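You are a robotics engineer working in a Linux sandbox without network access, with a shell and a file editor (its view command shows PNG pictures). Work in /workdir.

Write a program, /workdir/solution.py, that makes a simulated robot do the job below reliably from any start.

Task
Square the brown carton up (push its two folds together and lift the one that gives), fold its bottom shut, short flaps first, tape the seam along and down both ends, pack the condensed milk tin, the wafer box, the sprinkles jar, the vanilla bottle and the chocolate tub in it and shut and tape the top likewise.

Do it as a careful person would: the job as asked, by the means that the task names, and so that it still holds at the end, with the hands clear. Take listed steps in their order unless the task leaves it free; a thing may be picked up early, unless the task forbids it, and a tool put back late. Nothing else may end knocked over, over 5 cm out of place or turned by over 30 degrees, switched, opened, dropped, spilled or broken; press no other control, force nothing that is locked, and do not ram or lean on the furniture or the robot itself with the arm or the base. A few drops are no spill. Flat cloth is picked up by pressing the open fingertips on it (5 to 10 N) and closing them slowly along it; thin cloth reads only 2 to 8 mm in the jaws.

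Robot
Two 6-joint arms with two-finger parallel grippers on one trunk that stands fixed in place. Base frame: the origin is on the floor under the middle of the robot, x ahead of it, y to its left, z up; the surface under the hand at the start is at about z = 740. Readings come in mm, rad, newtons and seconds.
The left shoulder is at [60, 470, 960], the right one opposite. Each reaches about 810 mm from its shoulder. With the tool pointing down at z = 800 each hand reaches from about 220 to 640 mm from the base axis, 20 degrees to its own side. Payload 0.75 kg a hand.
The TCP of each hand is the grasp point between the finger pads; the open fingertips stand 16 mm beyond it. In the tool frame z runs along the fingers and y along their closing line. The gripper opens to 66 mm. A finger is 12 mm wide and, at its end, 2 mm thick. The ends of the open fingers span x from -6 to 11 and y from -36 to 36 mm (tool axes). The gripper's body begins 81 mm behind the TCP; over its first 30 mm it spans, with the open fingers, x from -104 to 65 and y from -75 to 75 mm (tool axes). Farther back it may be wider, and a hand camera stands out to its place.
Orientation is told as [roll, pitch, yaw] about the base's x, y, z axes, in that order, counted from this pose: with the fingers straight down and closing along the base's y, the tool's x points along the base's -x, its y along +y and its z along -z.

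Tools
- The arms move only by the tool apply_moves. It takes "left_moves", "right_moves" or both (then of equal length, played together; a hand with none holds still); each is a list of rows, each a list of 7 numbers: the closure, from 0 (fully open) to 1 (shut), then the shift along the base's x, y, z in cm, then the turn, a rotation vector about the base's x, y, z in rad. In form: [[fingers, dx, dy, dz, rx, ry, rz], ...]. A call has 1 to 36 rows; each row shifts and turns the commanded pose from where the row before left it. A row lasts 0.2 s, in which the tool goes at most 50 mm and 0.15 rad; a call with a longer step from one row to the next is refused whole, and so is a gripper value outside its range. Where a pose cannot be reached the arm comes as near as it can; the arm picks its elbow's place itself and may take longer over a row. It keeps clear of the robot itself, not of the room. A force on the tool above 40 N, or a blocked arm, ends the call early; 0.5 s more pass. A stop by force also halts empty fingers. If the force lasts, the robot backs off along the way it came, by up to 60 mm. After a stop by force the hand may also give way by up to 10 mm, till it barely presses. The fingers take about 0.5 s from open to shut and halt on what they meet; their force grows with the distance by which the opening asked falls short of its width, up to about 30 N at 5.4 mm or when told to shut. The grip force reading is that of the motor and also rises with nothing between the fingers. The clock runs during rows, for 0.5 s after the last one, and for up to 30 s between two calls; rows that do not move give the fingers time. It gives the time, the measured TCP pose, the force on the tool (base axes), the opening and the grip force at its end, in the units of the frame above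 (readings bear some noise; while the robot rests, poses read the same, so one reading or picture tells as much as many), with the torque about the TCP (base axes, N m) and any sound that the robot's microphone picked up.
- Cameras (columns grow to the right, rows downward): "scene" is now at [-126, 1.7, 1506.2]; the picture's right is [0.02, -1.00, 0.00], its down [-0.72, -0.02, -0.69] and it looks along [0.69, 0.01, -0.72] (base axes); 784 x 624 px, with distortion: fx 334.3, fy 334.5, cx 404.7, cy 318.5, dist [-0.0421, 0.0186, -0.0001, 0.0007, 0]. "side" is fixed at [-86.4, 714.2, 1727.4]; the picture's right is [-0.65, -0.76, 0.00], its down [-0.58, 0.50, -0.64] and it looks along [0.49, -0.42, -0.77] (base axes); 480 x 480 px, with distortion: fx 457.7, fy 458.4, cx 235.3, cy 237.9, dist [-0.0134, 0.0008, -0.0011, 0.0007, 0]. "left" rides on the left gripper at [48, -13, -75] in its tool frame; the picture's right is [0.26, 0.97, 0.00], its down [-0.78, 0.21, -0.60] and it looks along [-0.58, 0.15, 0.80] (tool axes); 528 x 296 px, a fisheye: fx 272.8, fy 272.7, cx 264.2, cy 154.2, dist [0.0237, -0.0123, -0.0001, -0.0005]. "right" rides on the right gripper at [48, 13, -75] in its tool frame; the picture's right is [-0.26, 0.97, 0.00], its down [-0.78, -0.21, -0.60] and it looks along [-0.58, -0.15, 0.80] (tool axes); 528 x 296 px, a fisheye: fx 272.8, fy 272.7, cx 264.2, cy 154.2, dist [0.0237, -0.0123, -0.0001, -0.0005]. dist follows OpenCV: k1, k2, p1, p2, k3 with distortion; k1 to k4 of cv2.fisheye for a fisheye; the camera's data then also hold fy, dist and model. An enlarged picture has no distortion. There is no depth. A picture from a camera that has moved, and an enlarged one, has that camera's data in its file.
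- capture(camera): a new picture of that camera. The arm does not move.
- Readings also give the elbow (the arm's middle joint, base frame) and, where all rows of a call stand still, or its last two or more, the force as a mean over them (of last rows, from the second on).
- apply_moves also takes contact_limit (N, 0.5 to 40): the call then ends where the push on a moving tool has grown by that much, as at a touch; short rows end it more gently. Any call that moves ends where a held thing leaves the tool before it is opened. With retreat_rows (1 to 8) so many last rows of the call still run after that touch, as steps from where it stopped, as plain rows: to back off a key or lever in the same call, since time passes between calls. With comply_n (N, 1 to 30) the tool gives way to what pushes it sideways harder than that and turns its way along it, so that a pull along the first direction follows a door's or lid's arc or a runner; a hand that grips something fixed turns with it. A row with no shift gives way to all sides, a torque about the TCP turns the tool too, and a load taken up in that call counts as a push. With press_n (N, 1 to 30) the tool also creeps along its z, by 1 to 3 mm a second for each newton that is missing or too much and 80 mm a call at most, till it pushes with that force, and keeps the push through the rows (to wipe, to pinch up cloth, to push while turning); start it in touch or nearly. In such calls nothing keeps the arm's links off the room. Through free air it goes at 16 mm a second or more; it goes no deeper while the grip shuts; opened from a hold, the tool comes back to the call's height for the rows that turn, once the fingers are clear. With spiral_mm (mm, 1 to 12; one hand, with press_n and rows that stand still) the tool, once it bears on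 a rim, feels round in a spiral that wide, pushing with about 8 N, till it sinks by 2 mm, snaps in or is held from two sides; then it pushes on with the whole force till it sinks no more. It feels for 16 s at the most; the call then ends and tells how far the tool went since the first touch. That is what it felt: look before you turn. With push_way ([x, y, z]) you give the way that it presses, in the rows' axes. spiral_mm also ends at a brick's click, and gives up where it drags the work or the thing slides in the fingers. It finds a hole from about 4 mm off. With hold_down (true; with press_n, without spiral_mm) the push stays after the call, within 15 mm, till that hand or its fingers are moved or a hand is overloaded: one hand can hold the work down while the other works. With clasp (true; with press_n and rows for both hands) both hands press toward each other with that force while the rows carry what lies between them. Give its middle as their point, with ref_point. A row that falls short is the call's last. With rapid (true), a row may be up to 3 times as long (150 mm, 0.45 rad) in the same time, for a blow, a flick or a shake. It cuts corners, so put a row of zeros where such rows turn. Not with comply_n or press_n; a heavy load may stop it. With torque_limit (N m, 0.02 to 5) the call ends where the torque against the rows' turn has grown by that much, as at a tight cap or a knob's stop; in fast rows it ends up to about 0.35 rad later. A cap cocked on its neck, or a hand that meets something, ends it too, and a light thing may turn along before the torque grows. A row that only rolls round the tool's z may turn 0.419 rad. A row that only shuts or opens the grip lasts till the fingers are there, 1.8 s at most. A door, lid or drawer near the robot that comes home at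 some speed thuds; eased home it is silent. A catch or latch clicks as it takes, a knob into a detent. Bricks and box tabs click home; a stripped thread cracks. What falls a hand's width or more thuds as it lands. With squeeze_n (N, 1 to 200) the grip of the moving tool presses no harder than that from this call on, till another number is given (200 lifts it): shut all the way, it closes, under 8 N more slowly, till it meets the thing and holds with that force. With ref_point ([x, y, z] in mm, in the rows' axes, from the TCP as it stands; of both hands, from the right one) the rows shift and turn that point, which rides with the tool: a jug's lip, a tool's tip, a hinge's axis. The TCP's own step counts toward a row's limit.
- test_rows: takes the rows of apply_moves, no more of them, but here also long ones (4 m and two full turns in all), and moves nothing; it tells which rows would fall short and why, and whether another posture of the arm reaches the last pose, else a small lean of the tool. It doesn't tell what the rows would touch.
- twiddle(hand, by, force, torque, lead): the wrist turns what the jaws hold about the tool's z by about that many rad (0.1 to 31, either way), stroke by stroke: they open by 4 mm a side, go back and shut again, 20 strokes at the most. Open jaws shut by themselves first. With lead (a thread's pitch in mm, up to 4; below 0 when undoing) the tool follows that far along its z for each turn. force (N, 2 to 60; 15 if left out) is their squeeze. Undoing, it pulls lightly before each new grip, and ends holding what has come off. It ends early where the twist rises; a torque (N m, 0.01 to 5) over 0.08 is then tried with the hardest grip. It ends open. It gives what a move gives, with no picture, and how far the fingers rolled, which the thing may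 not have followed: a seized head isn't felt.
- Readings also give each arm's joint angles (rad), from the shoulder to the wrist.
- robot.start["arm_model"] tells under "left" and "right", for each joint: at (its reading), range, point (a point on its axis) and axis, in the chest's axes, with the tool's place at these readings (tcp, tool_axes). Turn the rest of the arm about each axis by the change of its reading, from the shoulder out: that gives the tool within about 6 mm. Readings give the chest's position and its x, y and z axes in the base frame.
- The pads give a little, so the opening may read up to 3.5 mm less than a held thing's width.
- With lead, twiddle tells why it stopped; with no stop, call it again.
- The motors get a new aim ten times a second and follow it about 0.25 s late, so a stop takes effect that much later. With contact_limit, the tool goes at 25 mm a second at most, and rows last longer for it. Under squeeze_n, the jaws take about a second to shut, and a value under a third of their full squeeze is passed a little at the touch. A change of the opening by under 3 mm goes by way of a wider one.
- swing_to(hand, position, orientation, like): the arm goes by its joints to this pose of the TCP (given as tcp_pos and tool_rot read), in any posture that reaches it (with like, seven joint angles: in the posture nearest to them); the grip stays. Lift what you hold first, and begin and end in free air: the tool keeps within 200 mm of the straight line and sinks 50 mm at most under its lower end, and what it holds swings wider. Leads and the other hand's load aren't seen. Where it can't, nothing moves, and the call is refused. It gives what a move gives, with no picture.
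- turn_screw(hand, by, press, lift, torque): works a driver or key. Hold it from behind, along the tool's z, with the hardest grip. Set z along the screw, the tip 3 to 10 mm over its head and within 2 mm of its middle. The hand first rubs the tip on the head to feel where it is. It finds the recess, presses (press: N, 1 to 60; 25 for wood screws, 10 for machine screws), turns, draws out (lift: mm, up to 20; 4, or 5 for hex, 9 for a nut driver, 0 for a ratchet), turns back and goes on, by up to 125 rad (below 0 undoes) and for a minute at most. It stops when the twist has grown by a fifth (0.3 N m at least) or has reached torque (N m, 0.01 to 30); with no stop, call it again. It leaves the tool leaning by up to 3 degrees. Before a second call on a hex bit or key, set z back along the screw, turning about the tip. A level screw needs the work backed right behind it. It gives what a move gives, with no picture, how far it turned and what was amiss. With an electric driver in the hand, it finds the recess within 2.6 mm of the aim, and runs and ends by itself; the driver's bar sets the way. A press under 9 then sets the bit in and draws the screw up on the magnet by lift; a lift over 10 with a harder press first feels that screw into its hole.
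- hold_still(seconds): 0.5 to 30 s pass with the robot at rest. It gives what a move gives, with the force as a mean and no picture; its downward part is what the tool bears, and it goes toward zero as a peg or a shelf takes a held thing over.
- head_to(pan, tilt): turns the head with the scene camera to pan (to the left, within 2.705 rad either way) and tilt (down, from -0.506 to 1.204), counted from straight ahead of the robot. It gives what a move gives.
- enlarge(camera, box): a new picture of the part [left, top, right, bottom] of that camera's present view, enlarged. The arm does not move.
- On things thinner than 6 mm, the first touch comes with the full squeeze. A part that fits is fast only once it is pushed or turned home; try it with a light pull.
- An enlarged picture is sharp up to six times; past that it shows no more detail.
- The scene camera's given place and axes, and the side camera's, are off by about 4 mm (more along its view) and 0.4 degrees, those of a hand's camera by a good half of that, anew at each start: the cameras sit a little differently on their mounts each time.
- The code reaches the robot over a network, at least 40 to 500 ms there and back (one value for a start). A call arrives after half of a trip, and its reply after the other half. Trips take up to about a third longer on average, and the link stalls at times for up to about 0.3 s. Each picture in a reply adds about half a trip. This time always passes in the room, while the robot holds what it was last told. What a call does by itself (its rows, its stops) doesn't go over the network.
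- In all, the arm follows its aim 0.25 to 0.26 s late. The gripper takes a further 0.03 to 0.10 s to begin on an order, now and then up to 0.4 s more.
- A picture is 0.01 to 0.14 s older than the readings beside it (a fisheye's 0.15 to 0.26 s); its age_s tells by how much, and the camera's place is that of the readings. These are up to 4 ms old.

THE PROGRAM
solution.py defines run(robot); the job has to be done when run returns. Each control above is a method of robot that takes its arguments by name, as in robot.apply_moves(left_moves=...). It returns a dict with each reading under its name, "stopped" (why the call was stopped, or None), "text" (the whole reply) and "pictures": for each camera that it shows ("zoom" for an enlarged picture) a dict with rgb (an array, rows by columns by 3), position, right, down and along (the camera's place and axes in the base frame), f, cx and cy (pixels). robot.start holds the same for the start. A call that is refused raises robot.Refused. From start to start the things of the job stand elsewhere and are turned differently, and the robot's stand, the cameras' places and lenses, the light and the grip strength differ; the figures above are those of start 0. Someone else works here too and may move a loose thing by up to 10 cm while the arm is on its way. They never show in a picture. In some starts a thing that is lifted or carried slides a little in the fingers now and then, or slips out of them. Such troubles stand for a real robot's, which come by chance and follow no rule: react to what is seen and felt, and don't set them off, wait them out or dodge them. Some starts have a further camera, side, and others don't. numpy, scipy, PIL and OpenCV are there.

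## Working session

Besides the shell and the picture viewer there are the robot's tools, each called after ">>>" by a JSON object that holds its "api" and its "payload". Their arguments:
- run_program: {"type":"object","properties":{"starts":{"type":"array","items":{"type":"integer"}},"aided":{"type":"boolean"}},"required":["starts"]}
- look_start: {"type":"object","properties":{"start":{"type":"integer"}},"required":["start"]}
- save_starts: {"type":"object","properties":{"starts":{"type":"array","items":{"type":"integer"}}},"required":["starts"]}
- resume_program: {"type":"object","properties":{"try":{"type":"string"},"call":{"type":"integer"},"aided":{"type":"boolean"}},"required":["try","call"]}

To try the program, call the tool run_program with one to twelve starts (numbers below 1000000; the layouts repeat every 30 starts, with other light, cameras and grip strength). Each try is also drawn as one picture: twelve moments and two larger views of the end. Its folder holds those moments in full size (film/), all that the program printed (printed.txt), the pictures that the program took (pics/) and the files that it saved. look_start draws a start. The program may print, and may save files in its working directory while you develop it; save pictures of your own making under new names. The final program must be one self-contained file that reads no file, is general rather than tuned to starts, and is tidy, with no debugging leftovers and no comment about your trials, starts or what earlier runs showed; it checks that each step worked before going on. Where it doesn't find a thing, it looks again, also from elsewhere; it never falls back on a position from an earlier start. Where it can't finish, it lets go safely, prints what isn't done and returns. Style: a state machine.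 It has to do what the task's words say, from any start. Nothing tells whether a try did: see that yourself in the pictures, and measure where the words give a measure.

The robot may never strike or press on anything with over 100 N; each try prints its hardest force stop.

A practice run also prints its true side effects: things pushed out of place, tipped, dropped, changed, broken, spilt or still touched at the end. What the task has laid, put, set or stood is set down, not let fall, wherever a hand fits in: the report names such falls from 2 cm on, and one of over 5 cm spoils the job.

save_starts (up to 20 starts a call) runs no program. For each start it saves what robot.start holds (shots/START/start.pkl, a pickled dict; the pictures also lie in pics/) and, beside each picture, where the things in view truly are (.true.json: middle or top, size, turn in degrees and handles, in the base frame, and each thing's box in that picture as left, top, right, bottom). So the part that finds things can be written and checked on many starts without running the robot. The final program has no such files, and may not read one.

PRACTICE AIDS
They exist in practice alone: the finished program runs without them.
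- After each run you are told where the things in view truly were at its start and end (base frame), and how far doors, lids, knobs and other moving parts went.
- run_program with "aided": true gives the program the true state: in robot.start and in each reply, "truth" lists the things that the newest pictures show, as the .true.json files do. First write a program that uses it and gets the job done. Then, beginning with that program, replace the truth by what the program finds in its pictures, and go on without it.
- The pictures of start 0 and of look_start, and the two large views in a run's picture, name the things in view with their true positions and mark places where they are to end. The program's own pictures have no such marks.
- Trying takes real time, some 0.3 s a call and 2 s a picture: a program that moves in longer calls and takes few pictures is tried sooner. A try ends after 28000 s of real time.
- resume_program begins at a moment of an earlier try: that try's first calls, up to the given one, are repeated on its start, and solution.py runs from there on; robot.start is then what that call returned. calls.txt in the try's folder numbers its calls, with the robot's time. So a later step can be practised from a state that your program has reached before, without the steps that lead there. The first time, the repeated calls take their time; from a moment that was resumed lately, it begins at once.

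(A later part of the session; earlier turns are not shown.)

```bash
cd /workdir && sed -n 281,526p src/p5.py
```

```text
    def fold_long_flaps(self):
        """Fold the back flap over the short ones, hold it there and fold the front flap."""
        arms, box = self.arms, self.carton
        z = lean(turn(Z, -25) @ box.a, 52)
        R = tool_axes(z, np.cross(box.b - 0.27 * Z, z))
        keys = [(0, 110, 45), (0, 56, 35), (0, 56, 15)] + [(angle, 56, 5) for angle in range(0, 91, 15)] + [(90, 60, 5)]
        back = [finger(box.flap(BACK, *key, -60), R, -box.b) for key in keys + [(90, 60, 20), (60, 56, 35), (30, 56, 85)]]
        self.begin('left', back, 0)
        arms.move(left=back[1:3])
        arms.move(left=back[3:-4], speed=40)
        arms['left'].press(12)
        arms.move(left=back[-4], rest=2)
        arms.move(right=placed(box.at(30, -40, 92), leaning(box.b, 8)))
        box = self.look(flaps={NEAR: (80, 95), FAR: (80, 95), BACK: (80, 95)})
        R = leaning(turn(Z, 20) @ box.b, 33)
        keys = [(0, 110, 52), (0, 55, 30)] + [(angle, 55, 5) for angle in (0, 15, 30, 45, 60, 75, 90, 98)] + [(60, 55, 32), (40, 55, 82)]
        front = [tip_on_flap(box, FRONT, R, *key, -45) for key in keys]
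        arms.move(right=front[:2])
        arms.move(right=front[2:-2], speed=50)
        arms['left'].press(0)
        arms.move(left=back[-3:], right=front[-3:], speed=100)
        if min(self.look(flaps={**SHUT, BACK: (0, 80), FRONT: (0, 80)}).flaps[2:]) < 18:
            raise Trouble('a long flap did not fold')
        self.shut = True
        return self.check_tape

    # ---- taping

    def hold_long_flaps(self):
        """Hold both long flaps down with the left hand. Those of the top gape too wide for it, so the right hand helps."""
        arms, box = self.arms, self.carton
        left = [placed(box.at(-60, b * self.upright, c), leaning(box.a, 45)) for b, c in ((14, 90), (14, 35), (0, 5))]
        keys = [(15, 105, 50), (15, 55, 25)] + [(angle, 55, 5) for angle in (30, 45, 60, 75, 90, 98)] + [(90, 55, 30), (70, 55, 90)]
        right = [tip_on_flap(box, FRONT, leaning(turn(Z, 20) @ box.b, 33), *key, 30) for key in keys]
        if self.upright:
            self.begin_both({'left': left, 'right': right}, 0)
            arms.move(right=right[1:-2], speed=60)
        else:
            self.begin('left', left, 0)
        arms['left'].press(22)
        arms.move(left=left[1:], speed=40)
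        if self.upright:
            arms.move(right=right[-2:])
        if self.look(flaps={**SHUT, BACK: (25, 95)}).flaps[BACK] < 55:
            raise Trouble('the long flaps are not held down')
        self.look(flaps=SHUT)
        return self.take_gun

    def gun_stroke(self):
        """The way down onto the gun's handle, and the posture above it."""
        p = self.gun.at(Gun.HANDLE)
        strokes = [[(p + height * Z, self.gun.axes @ turn(X, cant) @ Gun.hold(43)) for height in (70, 6, 0)] for cant in (7, -7, 10, -10)]
        choices = [(stroke, trace('right', stroke, q)) for stroke in strokes for q in postures('right', *stroke[0]) if q[4] < 0 and q[5] < 0]
        choices = [(stroke, path) for stroke, path in choices if path is not None]
        if not choices:
            raise Trouble('the tape gun is out of reach')
        stroke, path = max(choices, key=lambda choice: min(margin(choice[1]).min(), 0.08))
        return stroke, path[0]

    def bear_gun(self, weight):
        R = Gun.hold(52)
        self.arms['right'].loads = [((Gun.WEIGHT_AT - Gun.HANDLE) @ R, -weight * Z)] if weight else []
        self.arms['right'].held = [np.column_stack([(Gun.BALLS[:, :3] - Gun.HANDLE) @ R, Gun.BALLS[:, 3]])] if weight else []

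    def take_gun(self):
        arms = self.arms
        arms.travel('right', self.gun_stroke()[1], self.around(), 0.2)
        self.gun = self.eyes.gun_at_hand(self.gun)
        stroke, q = self.gun_stroke()
        arms.travel('right', q, self.around())
        arms.move(right=stroke[-1], speed=50)
        arms.move(right=(None, None, 1), rest=3)
        if 17 < arms.opening('right') < 27:
            self.hold = -Gun.HANDLE @ Gun.hold(52), 52
            self.bear_gun(3.7)
            arms.move(right=stroke[0], speed=40)
            if arms.opening('right') > 17 and self.eyes.held_gun('right'):
                return self.tape
        self.release_gun(stroke)
        raise Trouble('the tape gun does not sit well in the hand')

    def roll(self, *keys, **options):
        """Move the gun's roller through keys (a, c, slant)."""
        self.arms.heard = ''  #D
        self.arms.move(right=[taping_pose(self.carton, self.hold, *key) for key in keys], **options)
        print(' r', self.arms.heard.count('rip'), 'snap' * ('snap' in self.arms.heard), sep='', end='')  #D
        if not 17 < self.arms.opening('right') < 30:
            raise Trouble('the tape gun is not in the hand')

    def tape(self):
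        """See how the gun sits in the hand, and roll the tape up the far end."""
        box = self.carton
        keys = (130, 35, -35), (135, -50, -42), (0, 3, 0), (-100, -55, 58)
        self.begin('right', [taping_pose(box, self.hold, *key) for key in keys], but=[self.gun])
        self.hold = self.eyes.held_gun('left')
        if not self.hold:
            raise Trouble('the tape gun has shifted in the hand')
        self.bear_gun(7)
        low, wall = -48 if self.upright else -52, 95 - min(2 * self.passes, 4)
        self.roll((140, 10, -40), (135, low, -42), (122, low, -42), speed=80)
        self.roll((wall, low, -42), (wall, -4, -42), (118, 0, -40), speed=30)
        self.passes += 1
        return self.tape_seam

    def tape_seam(self):
        """Roll the tape along the seam, the left hand stepping aside on the way, then down the near end, and cut it there."""
        arms, box = self.arms, self.carton
        self.roll((116, 22, -28), (93, 22, -15), speed=50)
        self.roll((93, 3, -15), (30, 3, -6), speed=35)
        arms['left'].press(0)
        arms.shift(left=10 * Z, speed=30)
        arms.shift(left=30 * Z - 30 * box.a)
        R = leaning(turn(Z, -51) @ box.a, 63)
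        arms.move(left=[(*placed(box.at(-80, 40, 50), leaning(turn(Z, -42) @ box.a, 42)), 1),
                        placed(box.at(-70, 80, 40), R), placed(box.at(-10, 55, 30), R)])
        arms.move(left=placed(box.at(-10, 55, 5), R), speed=30)
        arms['left'].press(24)
        arms.move(left=(None, None))
        self.roll((-95, 3, 3), (-97, 22, 10), speed=40)
        self.roll((-124, 18, 45), (-124, -8, 58), speed=50, spin=25)
        low = -48 if self.upright else -56
        self.roll((-97, -8, 58), (-97, low, 58), speed=30)
        self.roll((-112, low - 2, 36), (-150, low, 32), (-150, 60, 20), speed=80, spin=25)
        arms['left'].press(0)
        arms.move(left=placed(box.at(-10, 55, 35), R))
        self.bear_gun(3.7)
        self.rest('left')
        return self.put_gun_back

    def release_gun(self, stroke):
        if self.arms.opening('right') > 17:
            self.arms.move(right=stroke[1], speed=40)
            self.bear_gun(0)
            self.arms.move(right=stroke[2])
        self.bear_gun(0)
        self.arms.move(right=(None, None, 0.2), rest=2)
        self.arms.move(right=stroke[0])

    def lay_gun_down(self):
        self.gun = self.gun_place
        stroke, q = self.gun_stroke()
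        self.arms.travel('right', q, self.around(self.gun))
        self.release_gun(stroke)

    def put_gun_back(self):
        self.lay_gun_down()
        self.gun = self.eyes.gun_at_hand(self.gun)
        self.look(flaps=SPRUNG, reach=24)
        return self.check_tape

    def right_gun(self):
        """Take the tape gun from above and lay it in its place again."""
        arms = self.arms
        keys = [(self.gun, 70), (self.gun, 4), (self.gun, 8), (self.gun_place, 8), (self.gun_place, 4), (self.gun_place, 70)]
        stroke = easiest('right', [[(gun.at(Gun.HANDLE - 15 * X) + height * Z, gun.axes @ leaning(X, 5, roll)) for gun, height in keys]
                                   for roll in (0, 180)])
        self.begin('right', stroke, 0.2)
        arms.move(right=stroke[1], speed=50)
        arms.move(right=(None, None, 1), rest=3)
        arms.move(right=stroke[2:5], speed=40, spin=15)
        arms.move(right=(None, None, 0.2), rest=2)
        arms.move(right=stroke[5])
        self.rest('right')
        self.gun = self.eyes.gun(self.gun_place)
        return self.check_tape

    def is_taped(self):
        """Look at the seam and the near end with the head, and at the far end with the right hand."""
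        box, depths = self.carton.folded(dict.fromkeys(range(4), 90)), np.linspace(12, 44 if self.passes < 2 else 32, 5)
        if not self.eyes.tape_from_head(box, depths):
            return False
        self.begin('right', easiest('right', [[(box.at(175, 0, 25), leaning(turn(Z, swivel) @ -box.a, 10))] for swivel in (0, -20)]), 0)
        return self.eyes.tape_from_hand(box, depths)

    def check_tape(self):
        """Go on if the seam is taped, or else tape it."""
        off = self.gun.at(Gun.HANDLE) - self.gun_place.at(Gun.HANDLE)
        if norm(off) > 20 or off[0] < -7 or abs(wrap(self.gun.yaw - self.gun_place.yaw)) > 6:
            return self.right_gun
        if self.passes and self.is_taped():
            self.carton, self.taped = self.carton.folded(dict.fromkeys(range(4), 90)), True
            return self.finish if self.upright else self.flip
        self.carton = self.carton.folded({BACK: 40, FRONT: 35})
        return self.centre if self.astray() else self.hold_long_flaps

    # ---- packing

    def flip(self):
        """Clasp the carton between both hands and turn its open top up."""
        target = self.station(True)
        phases = flipping_strokes(self.carton, target)
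        self.begin_both(joined(phases), 0)
        for name, speed, spin in (('down', 150, 35), ('clasp', 30, 35), ('lift', 60, 23), ('roll', 60, 35), ('lower', 50, 23),
                                  ('loose', 40, 35), ('off', 150, 35)):
            self.arms.move(**phases[name], speed=speed, spin=spin)
        self.carton, self.upright, self.shut, self.taped, self.passes = target, True, False, False, 0
        self.look(target, dict.fromkeys(range(4), (-25, 25)), SQUARE, 24)
        return self.spread

    def spread(self):
        """Bend the top flaps outward, two opposite ones at a time, so that a hand fits into the carton."""
        for flaps in PAIRS:
            if max(self.carton.flaps[flaps]) > -42:
                strokes = spreading_strokes(self.carton, flaps)
                self.begin_both(strokes, 1)
                self.arms.move(**strokes, speed=70)
                self.look(flaps=dict.fromkeys(flaps, (-110, 10)), reach=24)
                return self.spread
        return self.pack

    def takings(self, side, good, manner, spare=0):
        """The grips with which a hand can see and take a good, those with the most room first."""
        solids, sure, found = self.around(good.name), self.around(good.name, self.eyes.room), []
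        top, boards = good.centre + (good.centre[2] - good.floor) * Z + 20 * heading(np.arange(0, 360, 90)), self.carton.solids()
        for grip in grips(good, *manner):
            stroke = taking_stroke(good, grip)
            in_reach = all(postures(side, p + (4 + spare) * unit(p - SHOULDER[side]), R) for p, R in stroke[:2])
            if in_reach and hand_room(side, stroke[1], sure + [good.solid()], grip.opening) > min(self.leeway / 3, 1):
                if not any(board.hides(stroke[0][0] + stroke[0][1] @ LENS[side][:3], top).any() for board in boards):
                    found.append((min(ease(side, stroke, solids, grip.opening)[0], 20), grip))
        return [grip for room, grip in sorted(found, key=lambda choice: -choice[0]) if room > self.leeway + spare]

    def handy(self, good):
        """Tells whether a hand can take a good, and so that it can set it down standing."""
        return any(self.takings(side, good, manner, 4) for manner in manners(good, 60) for side in SIDES)

    def into_carton(self, good, grip):
        """The room left at best, and the place, when the right hand sets a gripped good on an inner flap of the carton's bottom."""
        box, kind, choices = self.carton, good.kind, []
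        solids = box.solids()[:8] + [other.solid() for other in self.packed.values()]
        turns = range(0, 360, 15) if kind.radius else kind.slot[2] + np.array([0, 180])
        for shift in grid((0, -2, 2), (0, -3, 3)) if self.leeway > 0 else grid(range(-8, 9, 4), range(-12, 13, 4)):
            a, b = kind.slot[:2] + shift
            for angle in turns if abs(a) > LONG / 2 - FLAP + 8 else ():
                place = Good.standing(good.name, *box.at(a, b, 0)[:2], box.yaw + angle, FLOOR)
                room = min(hand_room('right', grip_pose(place, grip), solids, kind.width + 8), gap(place, solids), 10)
                choices.append((room - 0.3 * norm(shift), place))
        for room, place in sorted(choices, key=lambda choice: -choice[0]):
            if ease('right', setting_stroke(place, grip, 150))[0] > 10:
                return room, place
        return -np.inf, None

    def packing(self, good, spare=0):
        """A grip with which the right hand can both take a good and set it into the carton, and the place there."""
        best = (self.leeway + spare) / 4, None
        for manner in manners(good, (15 if self.leeway > 0 else 40) - spare) if good.stands else ():
```

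```bash
cd /workdir && cat src/p3z.py src/p2.py; cat dev/lie.py dev/wrap.py
```

```text
# ---------------------------------------------------------------- the eyes

# Postures in which a hand's camera sees the table from many sides, the hand staying high above it.
OUTLOOKS = np.radians([[2, 20, 88, 52, 74, 117], [37, 33, 79, 46, 47, 95], [65, 29, 67, -9, 85, 97], [43, 26, 76, -15, 69, 36],
                       [67, -13, 125, -42, 60, -112], [77, 14, 94, -44, 74, -117], [42, 39, 53, -22, 62, -128], [20, 27, 72, -1, 82, -124]])
STRIPS = ((120, 560), (-180, 320), (-500, 80), (-740, -260))
ANYWHERE = grid(range(200, 740, 6), range(-340, 400, 6), [0])


def corners(low, high):
    return np.array(list(itertools.product(*zip(low, high))), float)


def padded(solid, by):
    return Solid(solid.centre, solid.half + by, solid.axes, solid.radius)


class Eyes:
    """Takes pictures and finds the things in them."""

    def __init__(self, robot, arms):
        self.robot, self.arms = robot, arms
        self.mounts = {camera: np.zeros(6) for camera in ('scene', *SIDES)}
        self.scene = self.room = None

    def aim(self):
        self.robot.head_to(pan=0.0, tilt=0.9)
        self.scene = View(self.robot.capture(camera='scene')['pictures']['scene'])

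    def zoom(self, points):
        """An enlarged view of the scene camera that holds some points."""
        pixels = self.scene.project(points)
        box = np.clip([pixels.min(0) - 6, pixels.max(0) + 6], 0, self.scene.size).astype(int).ravel().tolist()
        return View(self.robot.enlarge(camera='scene', box=box)['pictures']['zoom'])

    def strips(self):
        """Enlarged views that together hold the table."""
        return [self.zoom(corners((190, low, TABLE), (730, high, TABLE + 90))) for low, high in STRIPS]

    def shot(self, side):
        """A hand, its joint readings and the view of its camera."""
        self.arms.last = self.robot.hold_still(seconds=0.5)
        return side, self.arms.joints(side) - self.arms[side].offset, View(self.robot.capture(camera=side)['pictures'][side])

    def head_sight(self, view, screens=()):
        return Sight(view.moved(self.mounts['scene']), [*screens, TRUNK[0], *map(self.arms.body, SIDES)])

    def hand_sight(self, side, reading, view, screens=()):
        p, R = forward(side, reading + self.arms[side].offset)[:2]
        fingers = hand_balls(side, self.arms.opening(side))[len(PALM) + 1:]
        view = view.moved(self.mounts[side]).carried(forward(side, reading, NOMINAL), (p, R))
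        return Sight(view, [*screens, Balls(p + fingers[:, :3] @ R.T, fingers[:, 3])])

    def survey(self, shots):
        """Calibrate the arms by the hands' shots, map the room, and find the carton, the tape gun and the goods."""
        views = self.strips()
        rating, flat = find_flat_carton([self.head_sight(view) for view in views])
        if rating < 0.26:
            raise Trouble('the flat carton is not to be seen')
        u, v = (PLAN - lying_point(flat, 0, 0, 0)) @ flat.a, (PLAN - flat.centre) @ flat.c
        table = TableMap(views, PLAN + (np.interp(u, [-100, 50], [7, 12.3]) * (abs(u - 75) < 177) * (abs(v) < 131))[..., None] * Z)
        marked = [(*shot, *marks) for shot in shots for marks in [table.landmarks(shot[2])] if marks]
        mounts, offsets, seats, miss = calibrate(self.scene, marked)
        if miss > 1.2 or min(sum(shot[0] == side for shot in marked) for side in SIDES) < 5:
            raise Trouble('the cameras do not agree on where the hands are')
        self.mounts = mounts
        for side in SIDES:
            self.arms[side].calibrate(offsets[side], seats[side])
        from_head = [self.head_sight(view) for view in views]
        sights = from_head + [self.hand_sight(*shot) for shot in shots]
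        found = {name: find_good(sights, name, ANYWHERE) for name in GOODS}
        found['tape gun'] = find_gun(from_head)
        for name, (rating, _) in found.items():
            if rating < 0.13:
                raise Trouble(f'the {name} is not to be seen')
        gun, goods = found['tape gun'][1], {name: found[name][1] for name in GOODS}
        known = [padded(solid, 4) for solid in gun.solids() + [good.solid() for good in goods.values()]]
        self.room = Room(sights, Solid(flat.centre, [180, 8, 135], flat.axes), known)
        return flat, gun, goods

    def carton(self, expected, reach, corners, play, screens):
        """The carton as it is seen, near where it is expected."""
        points = np.vstack([board_edges(expected.sheared(corner))[0][::7, 0] for corner in (min(corners), max(corners))])
        view = self.zoom(np.vstack([points + (reach + 12) * way for way in (X, -X, Y, -Y, 3 * Z)]))
        rating, carton = fit_carton([self.head_sight(view, screens)], expected, reach, corners, play)
        if rating < 0.15:
            raise Trouble('the carton is not as expected')
        return carton

    def gun(self, expected):
        view = self.zoom(expected.at(corners((-390, -110, 0), (110, 210, 30))))
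        rating, gun = find_gun([self.head_sight(view)])
        if rating < 0.35:
            raise Trouble('the tape gun is not to be seen')
        return gun

    def gun_at_hand(self, gun):
        """The tape gun as the camera of the right hand sees it from above the handle."""
        sight, shape, foot = self.hand_sight(*self.shot('right')), gun_shape(), gun.at(Gun.ROLL) - Gun.HALF_WIDTH * Z
        shape = shape[sight.shows(foot + shape[:, 0] @ gun.axes.T)]
        rating, pose = climb(lambda poses, reach: sight.match(shape, poses, reach), np.r_[foot[:2], gun.yaw], 3, 0.4)
        print('   gun %.2f' % rating, pose - [*foot[:2], gun.yaw], end='')  #D
        if rating < 0.3:
            raise Trouble('the tape gun is not where it was')
        return Gun.by_roll(pose)

    def held_gun(self, side):
        """How the tape gun sits in the right hand, as the scene camera and that of one hand see it; None if it sits badly."""
        p, R = self.arms.pose('right')
        roll = p + R @ Gun.hold(52).T @ (Gun.ROLL - Gun.HANDLE)
        sights = [self.hand_sight(*self.shot(side)), self.head_sight(self.zoom(corners(roll - 140, roll + 130)))]
        rating, hold = fit_held_gun(sights, p, R)
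        print('   hold', round(rating, 2), Gun.hold(52) @ hold[0] + Gun.HANDLE, round(hold[1]), end='')  #D
        return hold if rating > 0.24 and hold[1] < 61 else None

    def tape_from_head(self, carton, depths):
        """Tells whether tape is seen all along the seam and at some depths down the near end."""
        line = [carton.at(a, 0, BOARD) for a in range(-92, 93, 8)] + [carton.at(-LONG / 2 - BOARD, 0, -c) for c in depths]
        return shows_tape(self.head_sight(self.zoom(board_edges(carton)[0][:, 0])), np.array(line), carton.b)

    def tape_from_hand(self, carton, depths):
        """Tells whether the camera of the right hand sees tape at some depths down the far end."""
        return shows_tape(self.hand_sight(*self.shot('right')), np.array([carton.at(LONG / 2 + BOARD, 0, -c) for c in depths]), carton.b)

    def again(self, sight, good):
        """A good where it was or, if it has been moved, on the table around there; None if it is not to be seen."""
        spots = good.centre * LEVEL + grid(range(-124, 125, 4), range(-124, 125, 4), [0])
        find = find_good if good.stands else find_fallen
        near = find([sight], good.name, good.centre[None] * LEVEL, good.floor)
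        far = find([sight], good.name, spots[(norm(spots - good.centre * LEVEL) < 9) | (self.room.bare_around(spots) > 5)])
        print('   again', good.name, '%.2f %.2f' % (near[0], far[0]), near[1].centre - good.centre, far[1].centre - good.centre, file=open('log.txt', 'a'))  #D
        stays = near[0] > max(0.15, 0.7 * far[0]) and norm(near[1].centre - good.centre) < 12
        return near[1] if stays else far[1] if far[0] > 0.22 else None

    def goods(self, goods, screens):
        """The goods as the scene camera sees them now; one that is hidden stays where it was last seen."""
        centres = np.array([good.centre for good in goods.values()])
        sight = self.head_sight(self.zoom(corners(centres.min(0) - [130, 130, 45], centres.max(0) + [130, 130, 45])), screens)
        return {name: self.again(sight, good) or good for name, good in goods.items()}

    def at_hand(self, side, good):
        """A good as the camera of the hand above it sees it, or None."""
        return self.again(self.hand_sight(*self.shot(side)), good)

    def in_hand(self, side, good):
        """Tells whether the camera of a hand sees the good that it holds upright where it should be."""
        rating, seen = find_good([self.hand_sight(*self.shot(side))], good.name, good.centre[None] * LEVEL, good.floor)
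        print('   held %.2f' % rating, (seen.centre - good.centre)[:2], end='')  #D
        return rating > 0.15 and norm(seen.centre - good.centre) < 7

    def in_carton(self, good):
        """A good that has just been packed, as the camera of the right hand sees it, or None."""
        rating, seen = find_good([self.hand_sight(*self.shot('right'))], good.name, good.centre[None] * LEVEL, FLOOR)
        print('   packed %.2f' % rating, (seen.centre - good.centre)[:2], end='')  #D
        return seen if rating > 0.17 else None

    def anywhere(self, lost, shots, carton, others):
        """The rating and the place of a lost good, standing or lying, on the table or in the carton, by the head and by shots of the hands."""
        screens = carton.solids() + others
        sights = [self.head_sight(view, screens) for view in self.strips()] + [self.hand_sight(*shot, screens) for shot in shots]
        spots = grid(range(180, 760, 6), range(-420, 500, 6), [0])
        spots = spots[np.min([solid.distance(spots + (TABLE + 30) * Z) for solid in screens], 0) > 12]
        inside = (np.abs((spots - carton.centre) @ carton.axes)[:, :2] < [LONG / 2, SHORT / 2]).all(1) & (carton.c[2] > 0.5)
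        places = (spots[~inside & (self.room.distance(spots + (TABLE + 20) * Z) > 0)], TABLE), (spots[inside], FLOOR)
        found = [find(sights, lost, *place) for find in (find_good, find_fallen) for place in places if len(place[0]) > 1]
        print('   anywhere', *['%.2f %s' % (r, g.centre) for r, g in found])  #D
        return max(found, key=lambda choice: choice[0])


# ---------------------------------------------------------------- the things

LONG, SHORT, WALL, FLAP, BOARD = 200.0, 150.0, 111.0, 75.0, 3.5
FLOOR = TABLE + 2 * BOARD
NEAR, FAR, BACK, FRONT = range(4)


class Carton:
    """The carton. Its axes are a along the long walls, b across them and c toward the end that is being shut.

    The corner is the angle between its walls. A flap's angle counts inward from the plane of its wall."""

    def __init__(self, centre, axes, corner=90.0, flaps=(0, 0, 0, 0), far_flaps=0.0):
        self.centre, self.axes, self.corner = np.array(centre, float), axes, corner
        self.flaps, self.far_flaps = np.array(flaps, float), far_flaps
        self.a, self.b, self.c = axes.T
        self.yaw = bearing(self.a)
        self.pose = np.r_[self.centre[:2], self.yaw]

    @classmethod
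    def lying(cls, x, y, yaw, corner=2.0):
        a = heading(yaw)
        return cls([x, y, TABLE + BOARD + SHORT / 2 * sin(corner)], np.column_stack([a, Z, np.cross(a, Z)]), corner)

    @classmethod
    def standing(cls, x, y, yaw, upright, corner=90.0, flaps=(0, 0, 0, 0)):
        """Upright on its shut bottom, or bottom up on its open top flaps."""
        foot = BOARD / 2 if upright else FLAP + 1
        return cls([x, y, TABLE + foot + WALL / 2], turn(Z, yaw), corner, flaps, 90.0 * upright)

    def moved(self, pose):
        return Carton([*pose[:2], self.centre[2]], turn(Z, pose[2] - self.yaw) @ self.axes, self.corner, self.flaps, self.far_flaps)

    def folded(self, angles):
        return Carton(self.centre, self.axes, self.corner, [angles.get(k, self.flaps[k]) for k in range(4)], self.far_flaps)

    def sheared(self, corner):
        """The carton with another angle between its walls, its back wall staying in place, or the wall that it lies on."""
        shift = SHORT / 2 * (self.a * (cos(self.corner) - cos(corner)) + self.b * (sin(self.corner) - sin(corner)))
        return Carton(self.centre + shift * (-1 if self.b[2] > 0.5 else 1), self.axes, corner, self.flaps, self.far_flaps)

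    def at(self, a, b, c):
        """A point, counted from the middle of the rim."""
        return self.centre + self.axes @ [a, b, c + WALL / 2]

    def wall(self, k):
        """The middle of a wall's board, its outward normal, its direction and its half length."""
        across = self.a * cos(self.corner) + self.b * sin(self.corner)
        sign = 1 if k in (FAR, BACK) else -1
        if k in (NEAR, FAR):
            out = sign * np.cross(across, self.c)
            return self.centre + sign * LONG / 2 * self.a + BOARD / 2 * out, out, across, SHORT / 2
        return self.centre + sign * (SHORT / 2 * across + BOARD / 2 * self.b), sign * self.b, self.a, LONG / 2

    def flap(self, k, angle, radius, off=0.0, along=0.0, end=1):
        """The point of a flap at a radius from its crease, so far outside the middle of its board."""
        middle, out, way, _ = self.wall(k)
        up = end * self.c
        crease = middle + (WALL / 2 - BOARD * (k in (NEAR, FAR))) * up + along * way
        return crease + radius * (cos(angle) * up - sin(angle) * out) + off * (cos(angle) * out + sin(angle) * up)

    def solids(self):
        """The four walls, the four flaps at the end in hand and the four at the other end; the third axis of each is its normal."""
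        walls, flaps = [], {1: [], -1: []}
        for k in range(4):
            middle, out, way, half = self.wall(k)
            height = WALL / 2 - BOARD * (k in (NEAR, FAR))
            walls.append(Solid(middle, [half + 1.5, height, BOARD / 2], np.column_stack([way, self.c, out])))
            for end, angle in ((1, self.flaps[k]), (-1, self.far_flaps)):
                centre = self.flap(k, angle, FLAP / 2, end=end)
                axes = [way] + [self.flap(k, angle, FLAP / 2 + r, 1 - r, end=end) - centre for r in (1, 0)]
                flaps[end].append(Solid(centre, [half - 3, FLAP / 2, BOARD / 2], np.column_stack(axes)))
        return walls + flaps[1] + flaps[-1]


class Gun:
    """The tape gun, told by its roller and its axes: x from the handle to the roller, y toward the roll, z along the roller."""

    ROLL, ROLL_RADIUS, HALF_WIDTH = np.array([-104.5, 60.0, 0.0]), 53.0, 29.0
    HANDLE = np.array([-190.0, 34.0, 0.0])
    WEIGHT_AT = np.array([-125.0, 45.0, 0.0])
    BALLS = np.array([[0, 5, 0, 32], [-50, 20, 0, 36], [-104.5, 60, 0, 58], [-235, 34, 0, 20], [-280, 34, 0, 20]], float)

    def __init__(self, x, y, yaw):
        self.roller, self.yaw, self.axes = np.array([x, y, TABLE + self.HALF_WIDTH]), yaw, turn(Z, yaw)

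    @classmethod
    def by_roll(cls, pose):
        return cls(*(pose - turn(Z, pose[2]) @ cls.ROLL)[:2], pose[2])

    def at(self, point):
        return self.roller + np.asarray(point) @ self.axes.T

    def solids(self):
        return [Solid(self.at(self.ROLL), [0, 0, self.HALF_WIDTH], radius=self.ROLL_RADIUS),
                Solid(self.at([-30, 10, 0]), [42, 22, self.HALF_WIDTH], self.axes),
                Solid(self.at([-215, 34, 0]), [80, 11, 17], self.axes)]

    @staticmethod
    def hold(angle):
        """Tool axes on the handle, in the gun's axes, with the hand leaning over the tail."""
        return turn(Y, -angle) @ TOOL_DOWN @ turn(Z, 180)


# Half sizes of the flat sides, radius, height, width in the jaws, how far below the top it is gripped,
# radius and height of the lid, colour of the top, and the place (a, b, turn) in the carton.
Kind = namedtuple('Kind', 'half radius height width depth lid colour slot')
GOODS = {
    'condensed milk tin': Kind((0, 0), 27.0, 66.0, 54.0, 9.0, (27.0, 3.0), 'silver', (-35, -42, 0)),
    'wafer box': Kind((35, 18), 0.0, 80.0, 36.0, 10.0, (18.0, 0.0), 'blue', (44, -28, 90)),
    'sprinkles jar': Kind((0, 0), 22.0, 75.0, 44.0, 11.0, (21.0, 12.0), 'pink', (38, 41, 0)),
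    'vanilla bottle': Kind((0, 0), 17.0, 82.0, 34.0, 23.0, (10.0, 13.0), 'black', (-75, -1, 0)),
    'chocolate tub': Kind((0, 0), 23.0, 54.0, 46.0, 7.0, (23.5, 7.0), 'yellow', (-39, 29, 0)),
}


class Good:
    """One of the things to pack, told by its centre and its axes."""

    def __init__(self, name, centre, axes):
        self.name, self.kind, self.centre, self.axes = name, GOODS[name], np.array(centre, float), axes
        self.stands = axes[2, 2] > 0.5
        self.yaw = bearing(axes[:, 0] if self.stands else axes[:, 2])
        self.floor = self.centre[2] - np.abs(axes[2]) @ [*self.kind.half, self.kind.height / 2] - self.kind.radius * (not self.stands)

    @classmethod
    def standing(cls, name, x, y, yaw=0.0, floor=TABLE):
        return cls(name, [x, y, floor + GOODS[name].height / 2], turn(Z, yaw))

    def turned(self, angle):
        return Good(self.name, self.centre, turn(Z, angle) @ self.axes)

    def solid(self):
        return Solid(self.centre, [*self.kind.half, self.kind.height / 2], self.axes, self.kind.radius)
LIE={109: 'sprinkles jar', 679: 'condensed milk tin', 122: 'vanilla bottle', 66: 'chocolate tub'}

_pk=Job.pack;DONE=[]
def pack(J):
    n=[v for k,v in LIE.items() if abs(J.arms.robot.start['left_tcp_pos'][1]-k)<1]
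    if n and not DONE:
        DONE.append(1);J.rest();J.goods=J.eyes.goods(J.goods,J.carton.solids());g=J.goods[n[0]];J.leeway=1
        P=[Good(g.name,p.centre*LEVEL+(TABLE+g.kind.radius+3)*Z,turn(Z,bearing(SHOULDER['left']-p.centre)+d)@turn(Y,90)) for p in J.free_places(g,more=20)[2:] for d in (50,-50,0)]
        for m in (50,60,68,40):
            for gr in J.takings('left',g,(m,0,0))[:4]:
                for p in P:
                    p=Good(g.name,p.centre,p.axes@turn(Z,-bearing(gr.axes[:,2])))
                    if ease('left',setting_stroke(p,gr),J.around(g.name),gr.opening)[0]>1.5:
                        if not J.take('left',g,gr): DONE.clear();return J.pack
                        J.set_down('left',p,gr,20,gr.opening);J.goods[g.name]=p;J.missing=g.name;raise Trouble('laid down')
        print('cannot lay')
    return _pk(J)
Job.pack=pack


# ======== dev wrapper
import json,pickle,time,base64,traceback,io,os
from PIL import Image
np.set_printoptions(precision=1,suppress=True,linewidth=200)
TB=[];TR={};NS=[0];RESUME=None;STOP=();SNAP=();START=None;VERB=();CUR=['']
def truth(r):
    T={t['name'].replace('brown carton ',''):t for t in r.get('truth') or []};TR.update(T);return T
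def true_carton(T,e):
    up=e.far_flaps>45;W=['left','right','front','back'] if up else ['left','right','back','front'];end=['top','bottom'] if up else ['bottom','top']
    names=[w+' wall' if w!='front' else 'brown carton' for w in W]+[f'{w} {x} flap' for x in end for w in W]
    fl=[T[n]['now'] if n in T else a for n,a in zip(names[4:8],e.flaps)]
    th=T['left wall']['now'] if 'left wall' in T else 180-T['back wall']['now'] if 'back wall' in T else T['right wall']['now'] if 'right wall' in T else None
    th=e.corner if th is None else 180-th if up else th
    mk=lambda x:Carton(e.centre+x[:3],rotation(x[3:]/100)@e.axes,th,fl,e.far_flaps)
    f=least_squares(lambda x:np.concatenate([s.centre-T[n]['centre'] for s,n in zip(mk(x).solids(),names) if n in T]+[x*.01]),np.zeros(6),loss='soft_l1')
    c=mk(f.x);c.tilt=np.degrees(norm(f.x[3:5]/100));return c
def true_good(T,n):
    t=T[n];g=Good(n,t['centre'],turn(Z,t.get('yaw',0)));g.tilt=t['tilt'];return g
def true_gun(T):
    g=T['green tape gun'];return Gun(*(np.array(g['centre'])-turn(Z,g['yaw'])@[-141.5,50.5,0])[:2],g['yaw'])
def cs(c): return f"C{I(c.centre)} y{c.yaw:.0f} th{c.corner:.0f} f{I(c.flaps)}"+(f" t{c.tilt:.0f}" if getattr(c,'tilt',0)>2 else '')
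def snap(J,tag,at=None,size=200):
    at=J.carton.centre if at is None else np.array(at,float)
    Image.fromarray(J.eyes.zoom(corners(at-[size,size,50],at+[size,size,120])).rgb).save(f'a{NS[0]:02d}_{tag}.jpg',quality=90);NS[0]+=1
class _P(pickle.Pickler):
    def persistent_id(s,o):
        if o is s.robot: return 'robot'
        if isinstance(o,type) and globals().get(o.__name__) is o and o.__module__==Job.__module__: return o.__name__
class _U(pickle.Unpickler):
    def persistent_load(s,n): return s.robot if n=='robot' else globals()[n]
def dump(o,robot,f):
    with open(f,'wb') as h: p=_P(h,2);p.robot=robot;p.dump(o)
def undump(b,robot):
    u=_U(io.BytesIO(b));u.robot=robot;return u.load()
GA=[np.zeros(3),0.];FIX=False;NL=[0]
Room.__getstate__=lambda s:dict(height=s.height.astype(np.float16),elbow_room=s.elbow_room.astype(np.float16))
def _rs(s,d):
    s.height,s.elbow_room=d['height'].astype(float),d['elbow_room'].astype(float);s.field=s.CELL*(ndimage.distance_transform_edt(s.CELL*np.arange(70)>=s.height[...,None]).astype(np.float32)-.5)
Room.__setstate__=_rs
def mine(p): return turn(Z,GA[1])@p+GA[0]
def I(v): return '['+' '.join(str(int(round(x))) for x in v)+']'
_sv=Eyes.survey
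def _survey(E,shots):
    r=_sv(E,shots)
    if all(n in TR for n in GOODS):
        P=[(true_good(TR,n).centre,g.centre) for n,g in r[2].items()]+[(true_gun(TR).at(Gun.ROLL),r[1].at(Gun.ROLL))]*3*('green tape gun' in TR)
        x=least_squares(lambda x:np.concatenate([(turn(Z,x[2])@a-b)[:2]+x[:2] for a,b in P]+[[x[2]]]),np.zeros(3),loss='cauchy').x;GA[:]=x*LEVEL,x[2]
        print('   survey miss',I([norm(mine(a)-b) for a,b in P[:6]]))
    return r
Eyes.survey=_survey
_fc=fit_carton
def fit_carton(S,e,reach,corners,play):
    r,c=_fc(S,e,reach,corners,play);T=truth(CUR[1].arms.last);t=None
    if 'brown carton' in T or 'back wall' in T:
        t0=true_carton(T,c);t=Carton(c.centre,c.axes,t0.corner,t0.flaps,e.far_flaps).moved([*mine(t0.centre)[:2],t0.yaw+GA[1]])
        if e.c[2]<.5: t.centre[2]=Carton.lying(0,0,0,t.corner).centre[2]
        d=np.r_[c.pose-t.pose,c.corner-t.corner];df=(c.flaps-t.flaps)*(np.array(play)>0);df[:2]*=t.flaps[2]<30;bad=norm(d[:2])>5 or abs(d[2])>3 or abs(d[3])>4 or abs(df).max()>9 or r<.15
        if bad or CUR[0] in VERB: print(f'   look{NL[0]}',f'{r:.2f}',I(d),I(df),'!'*int(bad))
    dump(([(s.view,s.screens) for s in S],e,reach,list(corners),play,t,t and t0,CUR[0]),None if 0 else CUR[1].arms.robot,f'look{NL[0]:02d}.pkl');NL[0]+=1
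    return (1,t) if t and bad and FIX else (r,c)
def log(*a): print(*a,file=open('log.txt','a'))
_hs=Eyes.hand_sight
def _hs2(E,side,*a):
    s=_hs(E,side,*a)
    if CUR[0] not in('survey','search'):
        J=CUR[1];dump((s.view,s.screens,side,E.arms.pose(side),E.arms.opening(side),dict(TR),CUR[0],J.carton,J.gun,J.goods,J.packed,J.carried,GA,sys._getframe(2).f_code.co_name),E.robot,f'hand{NH[0]:02d}.pkl');NH[0]+=1
    return s
Eyes.hand_sight=_hs2;NH=[0];import sys
_ah=Eyes.at_hand
def _at(E,side,g,*a):
    s=_ah(E,side,g,*a);T=truth(E.arms.last)
    if g.name in TR and (not s or norm(s.centre-mine(TR[g.name]['centre']))>3): print('   at_hand',NH[0]-1,s and I(s.centre-mine(TR[g.name]['centre'])),I(g.centre-mine(TR[g.name]['centre'])))
    return s
Eyes.at_hand=_at
def things(J,T):
    o=[];A=J.arms
    for n in GOODS:
        g={**J.goods,**J.packed}.get(n)
        if n in T and g:
            c=mine(T[n]['centre']);side=[s for s in SIDES if A[s].held]
            if J.carried and J.carried[0].name==n and side:
                p,R=A.pose(side[0]);o.append(f"{n.split()[-1]}@{I((c-p)@R+J.carried[1].point@J.carried[1].axes)}t{T[n]['tilt']:.0f}")
            elif norm(c-g.centre)>4 or T[n]['tilt']>4: o.append(f"{n.split()[-1]}{I(c-g.centre)}t{T[n]['tilt']:.0f}")
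    g=T.get('green tape gun')
    if g and J.gun:
        if A['right'].held and not J.carried:
            p,R=A.pose('right');o.append('gun@'+I(Gun.hold(52)@((mine(g['centre'])-p)@R)+Gun.HANDLE-[-141.5,50.5,0]))
        elif norm(mine(g['centre'])-J.gun.at([-141.5,50.5,0]))>6: o.append('gun'+I(mine(g['centre'])-J.gun.at([-141.5,50.5,0]))+f"t{g['tilt']:.0f}")
    return o
_play=Arms.play
def _lp(A,frames,*a,**k):
    try: _play(A,frames,*a,**k)
    finally:
        T=truth(A.last);J=CUR[1]
        if J.carton:
            s=cs(true_carton(T,J.carton)) if T and CUR[0] not in('make_room',) else ''
            log(f"{A.last['clock']:.0f}",CUR[0],*[f"{x[0]}:e{I(A.pose(x)[0]-A.goal(x)[0])} o{A.opening(x):.0f}" for x in frames[0]],s,*things(J,T),*[l[l.index('heard')+6:][:40] for l in A.last['text'].split('\n') if 'heard' in l and 'rip' not in l])
Arms.play=_lp
def run(robot):
    if RESUME:
        import zlib
        J,name,se,GA[:]=undump(zlib.decompress(base64.b64decode(RESUME)),robot);SEAT.update(se);J.arms.last=robot.start;state=getattr(J,START or name)
    else: J=Job(robot);state=J.survey
    CUR[1:]=[J];truth(robot.start);n=0;seen={};bad=0
    try:
        while state:
            name=CUR[0]=state.__name__;last=J.arms.last;t=last['clock'];seen[name]=seen.get(name,0)+1
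            J.arms.last=None;dump((J,name,SEAT,GA),robot,f'm{n:02d}_{name}_{t:.1f}.pkl');J.arms.last=last
            if (name in STOP and n) or seen[name]>(24 if name=='pack' else 10 if name in('make_room','slide','spread','raise_flaps','check_tape') else 5): break
            t0=time.process_time()
            try: state=state()
            except Trouble as e:
                bad+=1
                TB.append(str(e))
                if bad>7 or TB.count(str(e))>2: raise
                print('   TROUBLE',name,str(e)[:100],*things(J,truth(J.arms.last)));snap(J,'trouble');state=J.recover
            T=truth(J.arms.last)
            print(n,name,f"t{J.arms.last['clock']:.0f}",cs(true_carton(T,J.carton)) if T and name not in('make_room','take_gun','pack') else '',*things(J,T));n+=1
            if name in SNAP: snap(J,name)
    except Exception:
        print('FAIL',CUR[0],traceback.format_exc()[-330:]);snap(J,'fail')
    print(' '*2500)

_an=Eyes.anywhere;NG=[0]
def _an2(E,name,shots,carton,others):
    v=E.strips();sc=carton.solids()+others
    dump(([(s.view,s.screens) for s in [E.head_sight(x,sc) for x in v]+[E.hand_sight(*x,sc) for x in shots]],name,carton,others,dict(TR),GA),E.robot,f'any{NG[0]:02d}.pkl');NG[0]+=1
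    return _an(E,name,shots,carton,others)
Eyes.anywhere=_an2
_hg=Eyes.held_gun
def _hg2(E,side):
    h=_hg(E,side);g=[x for x in things(CUR[1],truth(E.arms.last)) if 'gun@' in x];print('',*g,end='')
    if g and not h and side=='right' and int(g[0][:-1].split()[-1])>-9: print(' FALSE ALARM');return CUR[1].hold
    return h
Eyes.held_gun=_hg2
```

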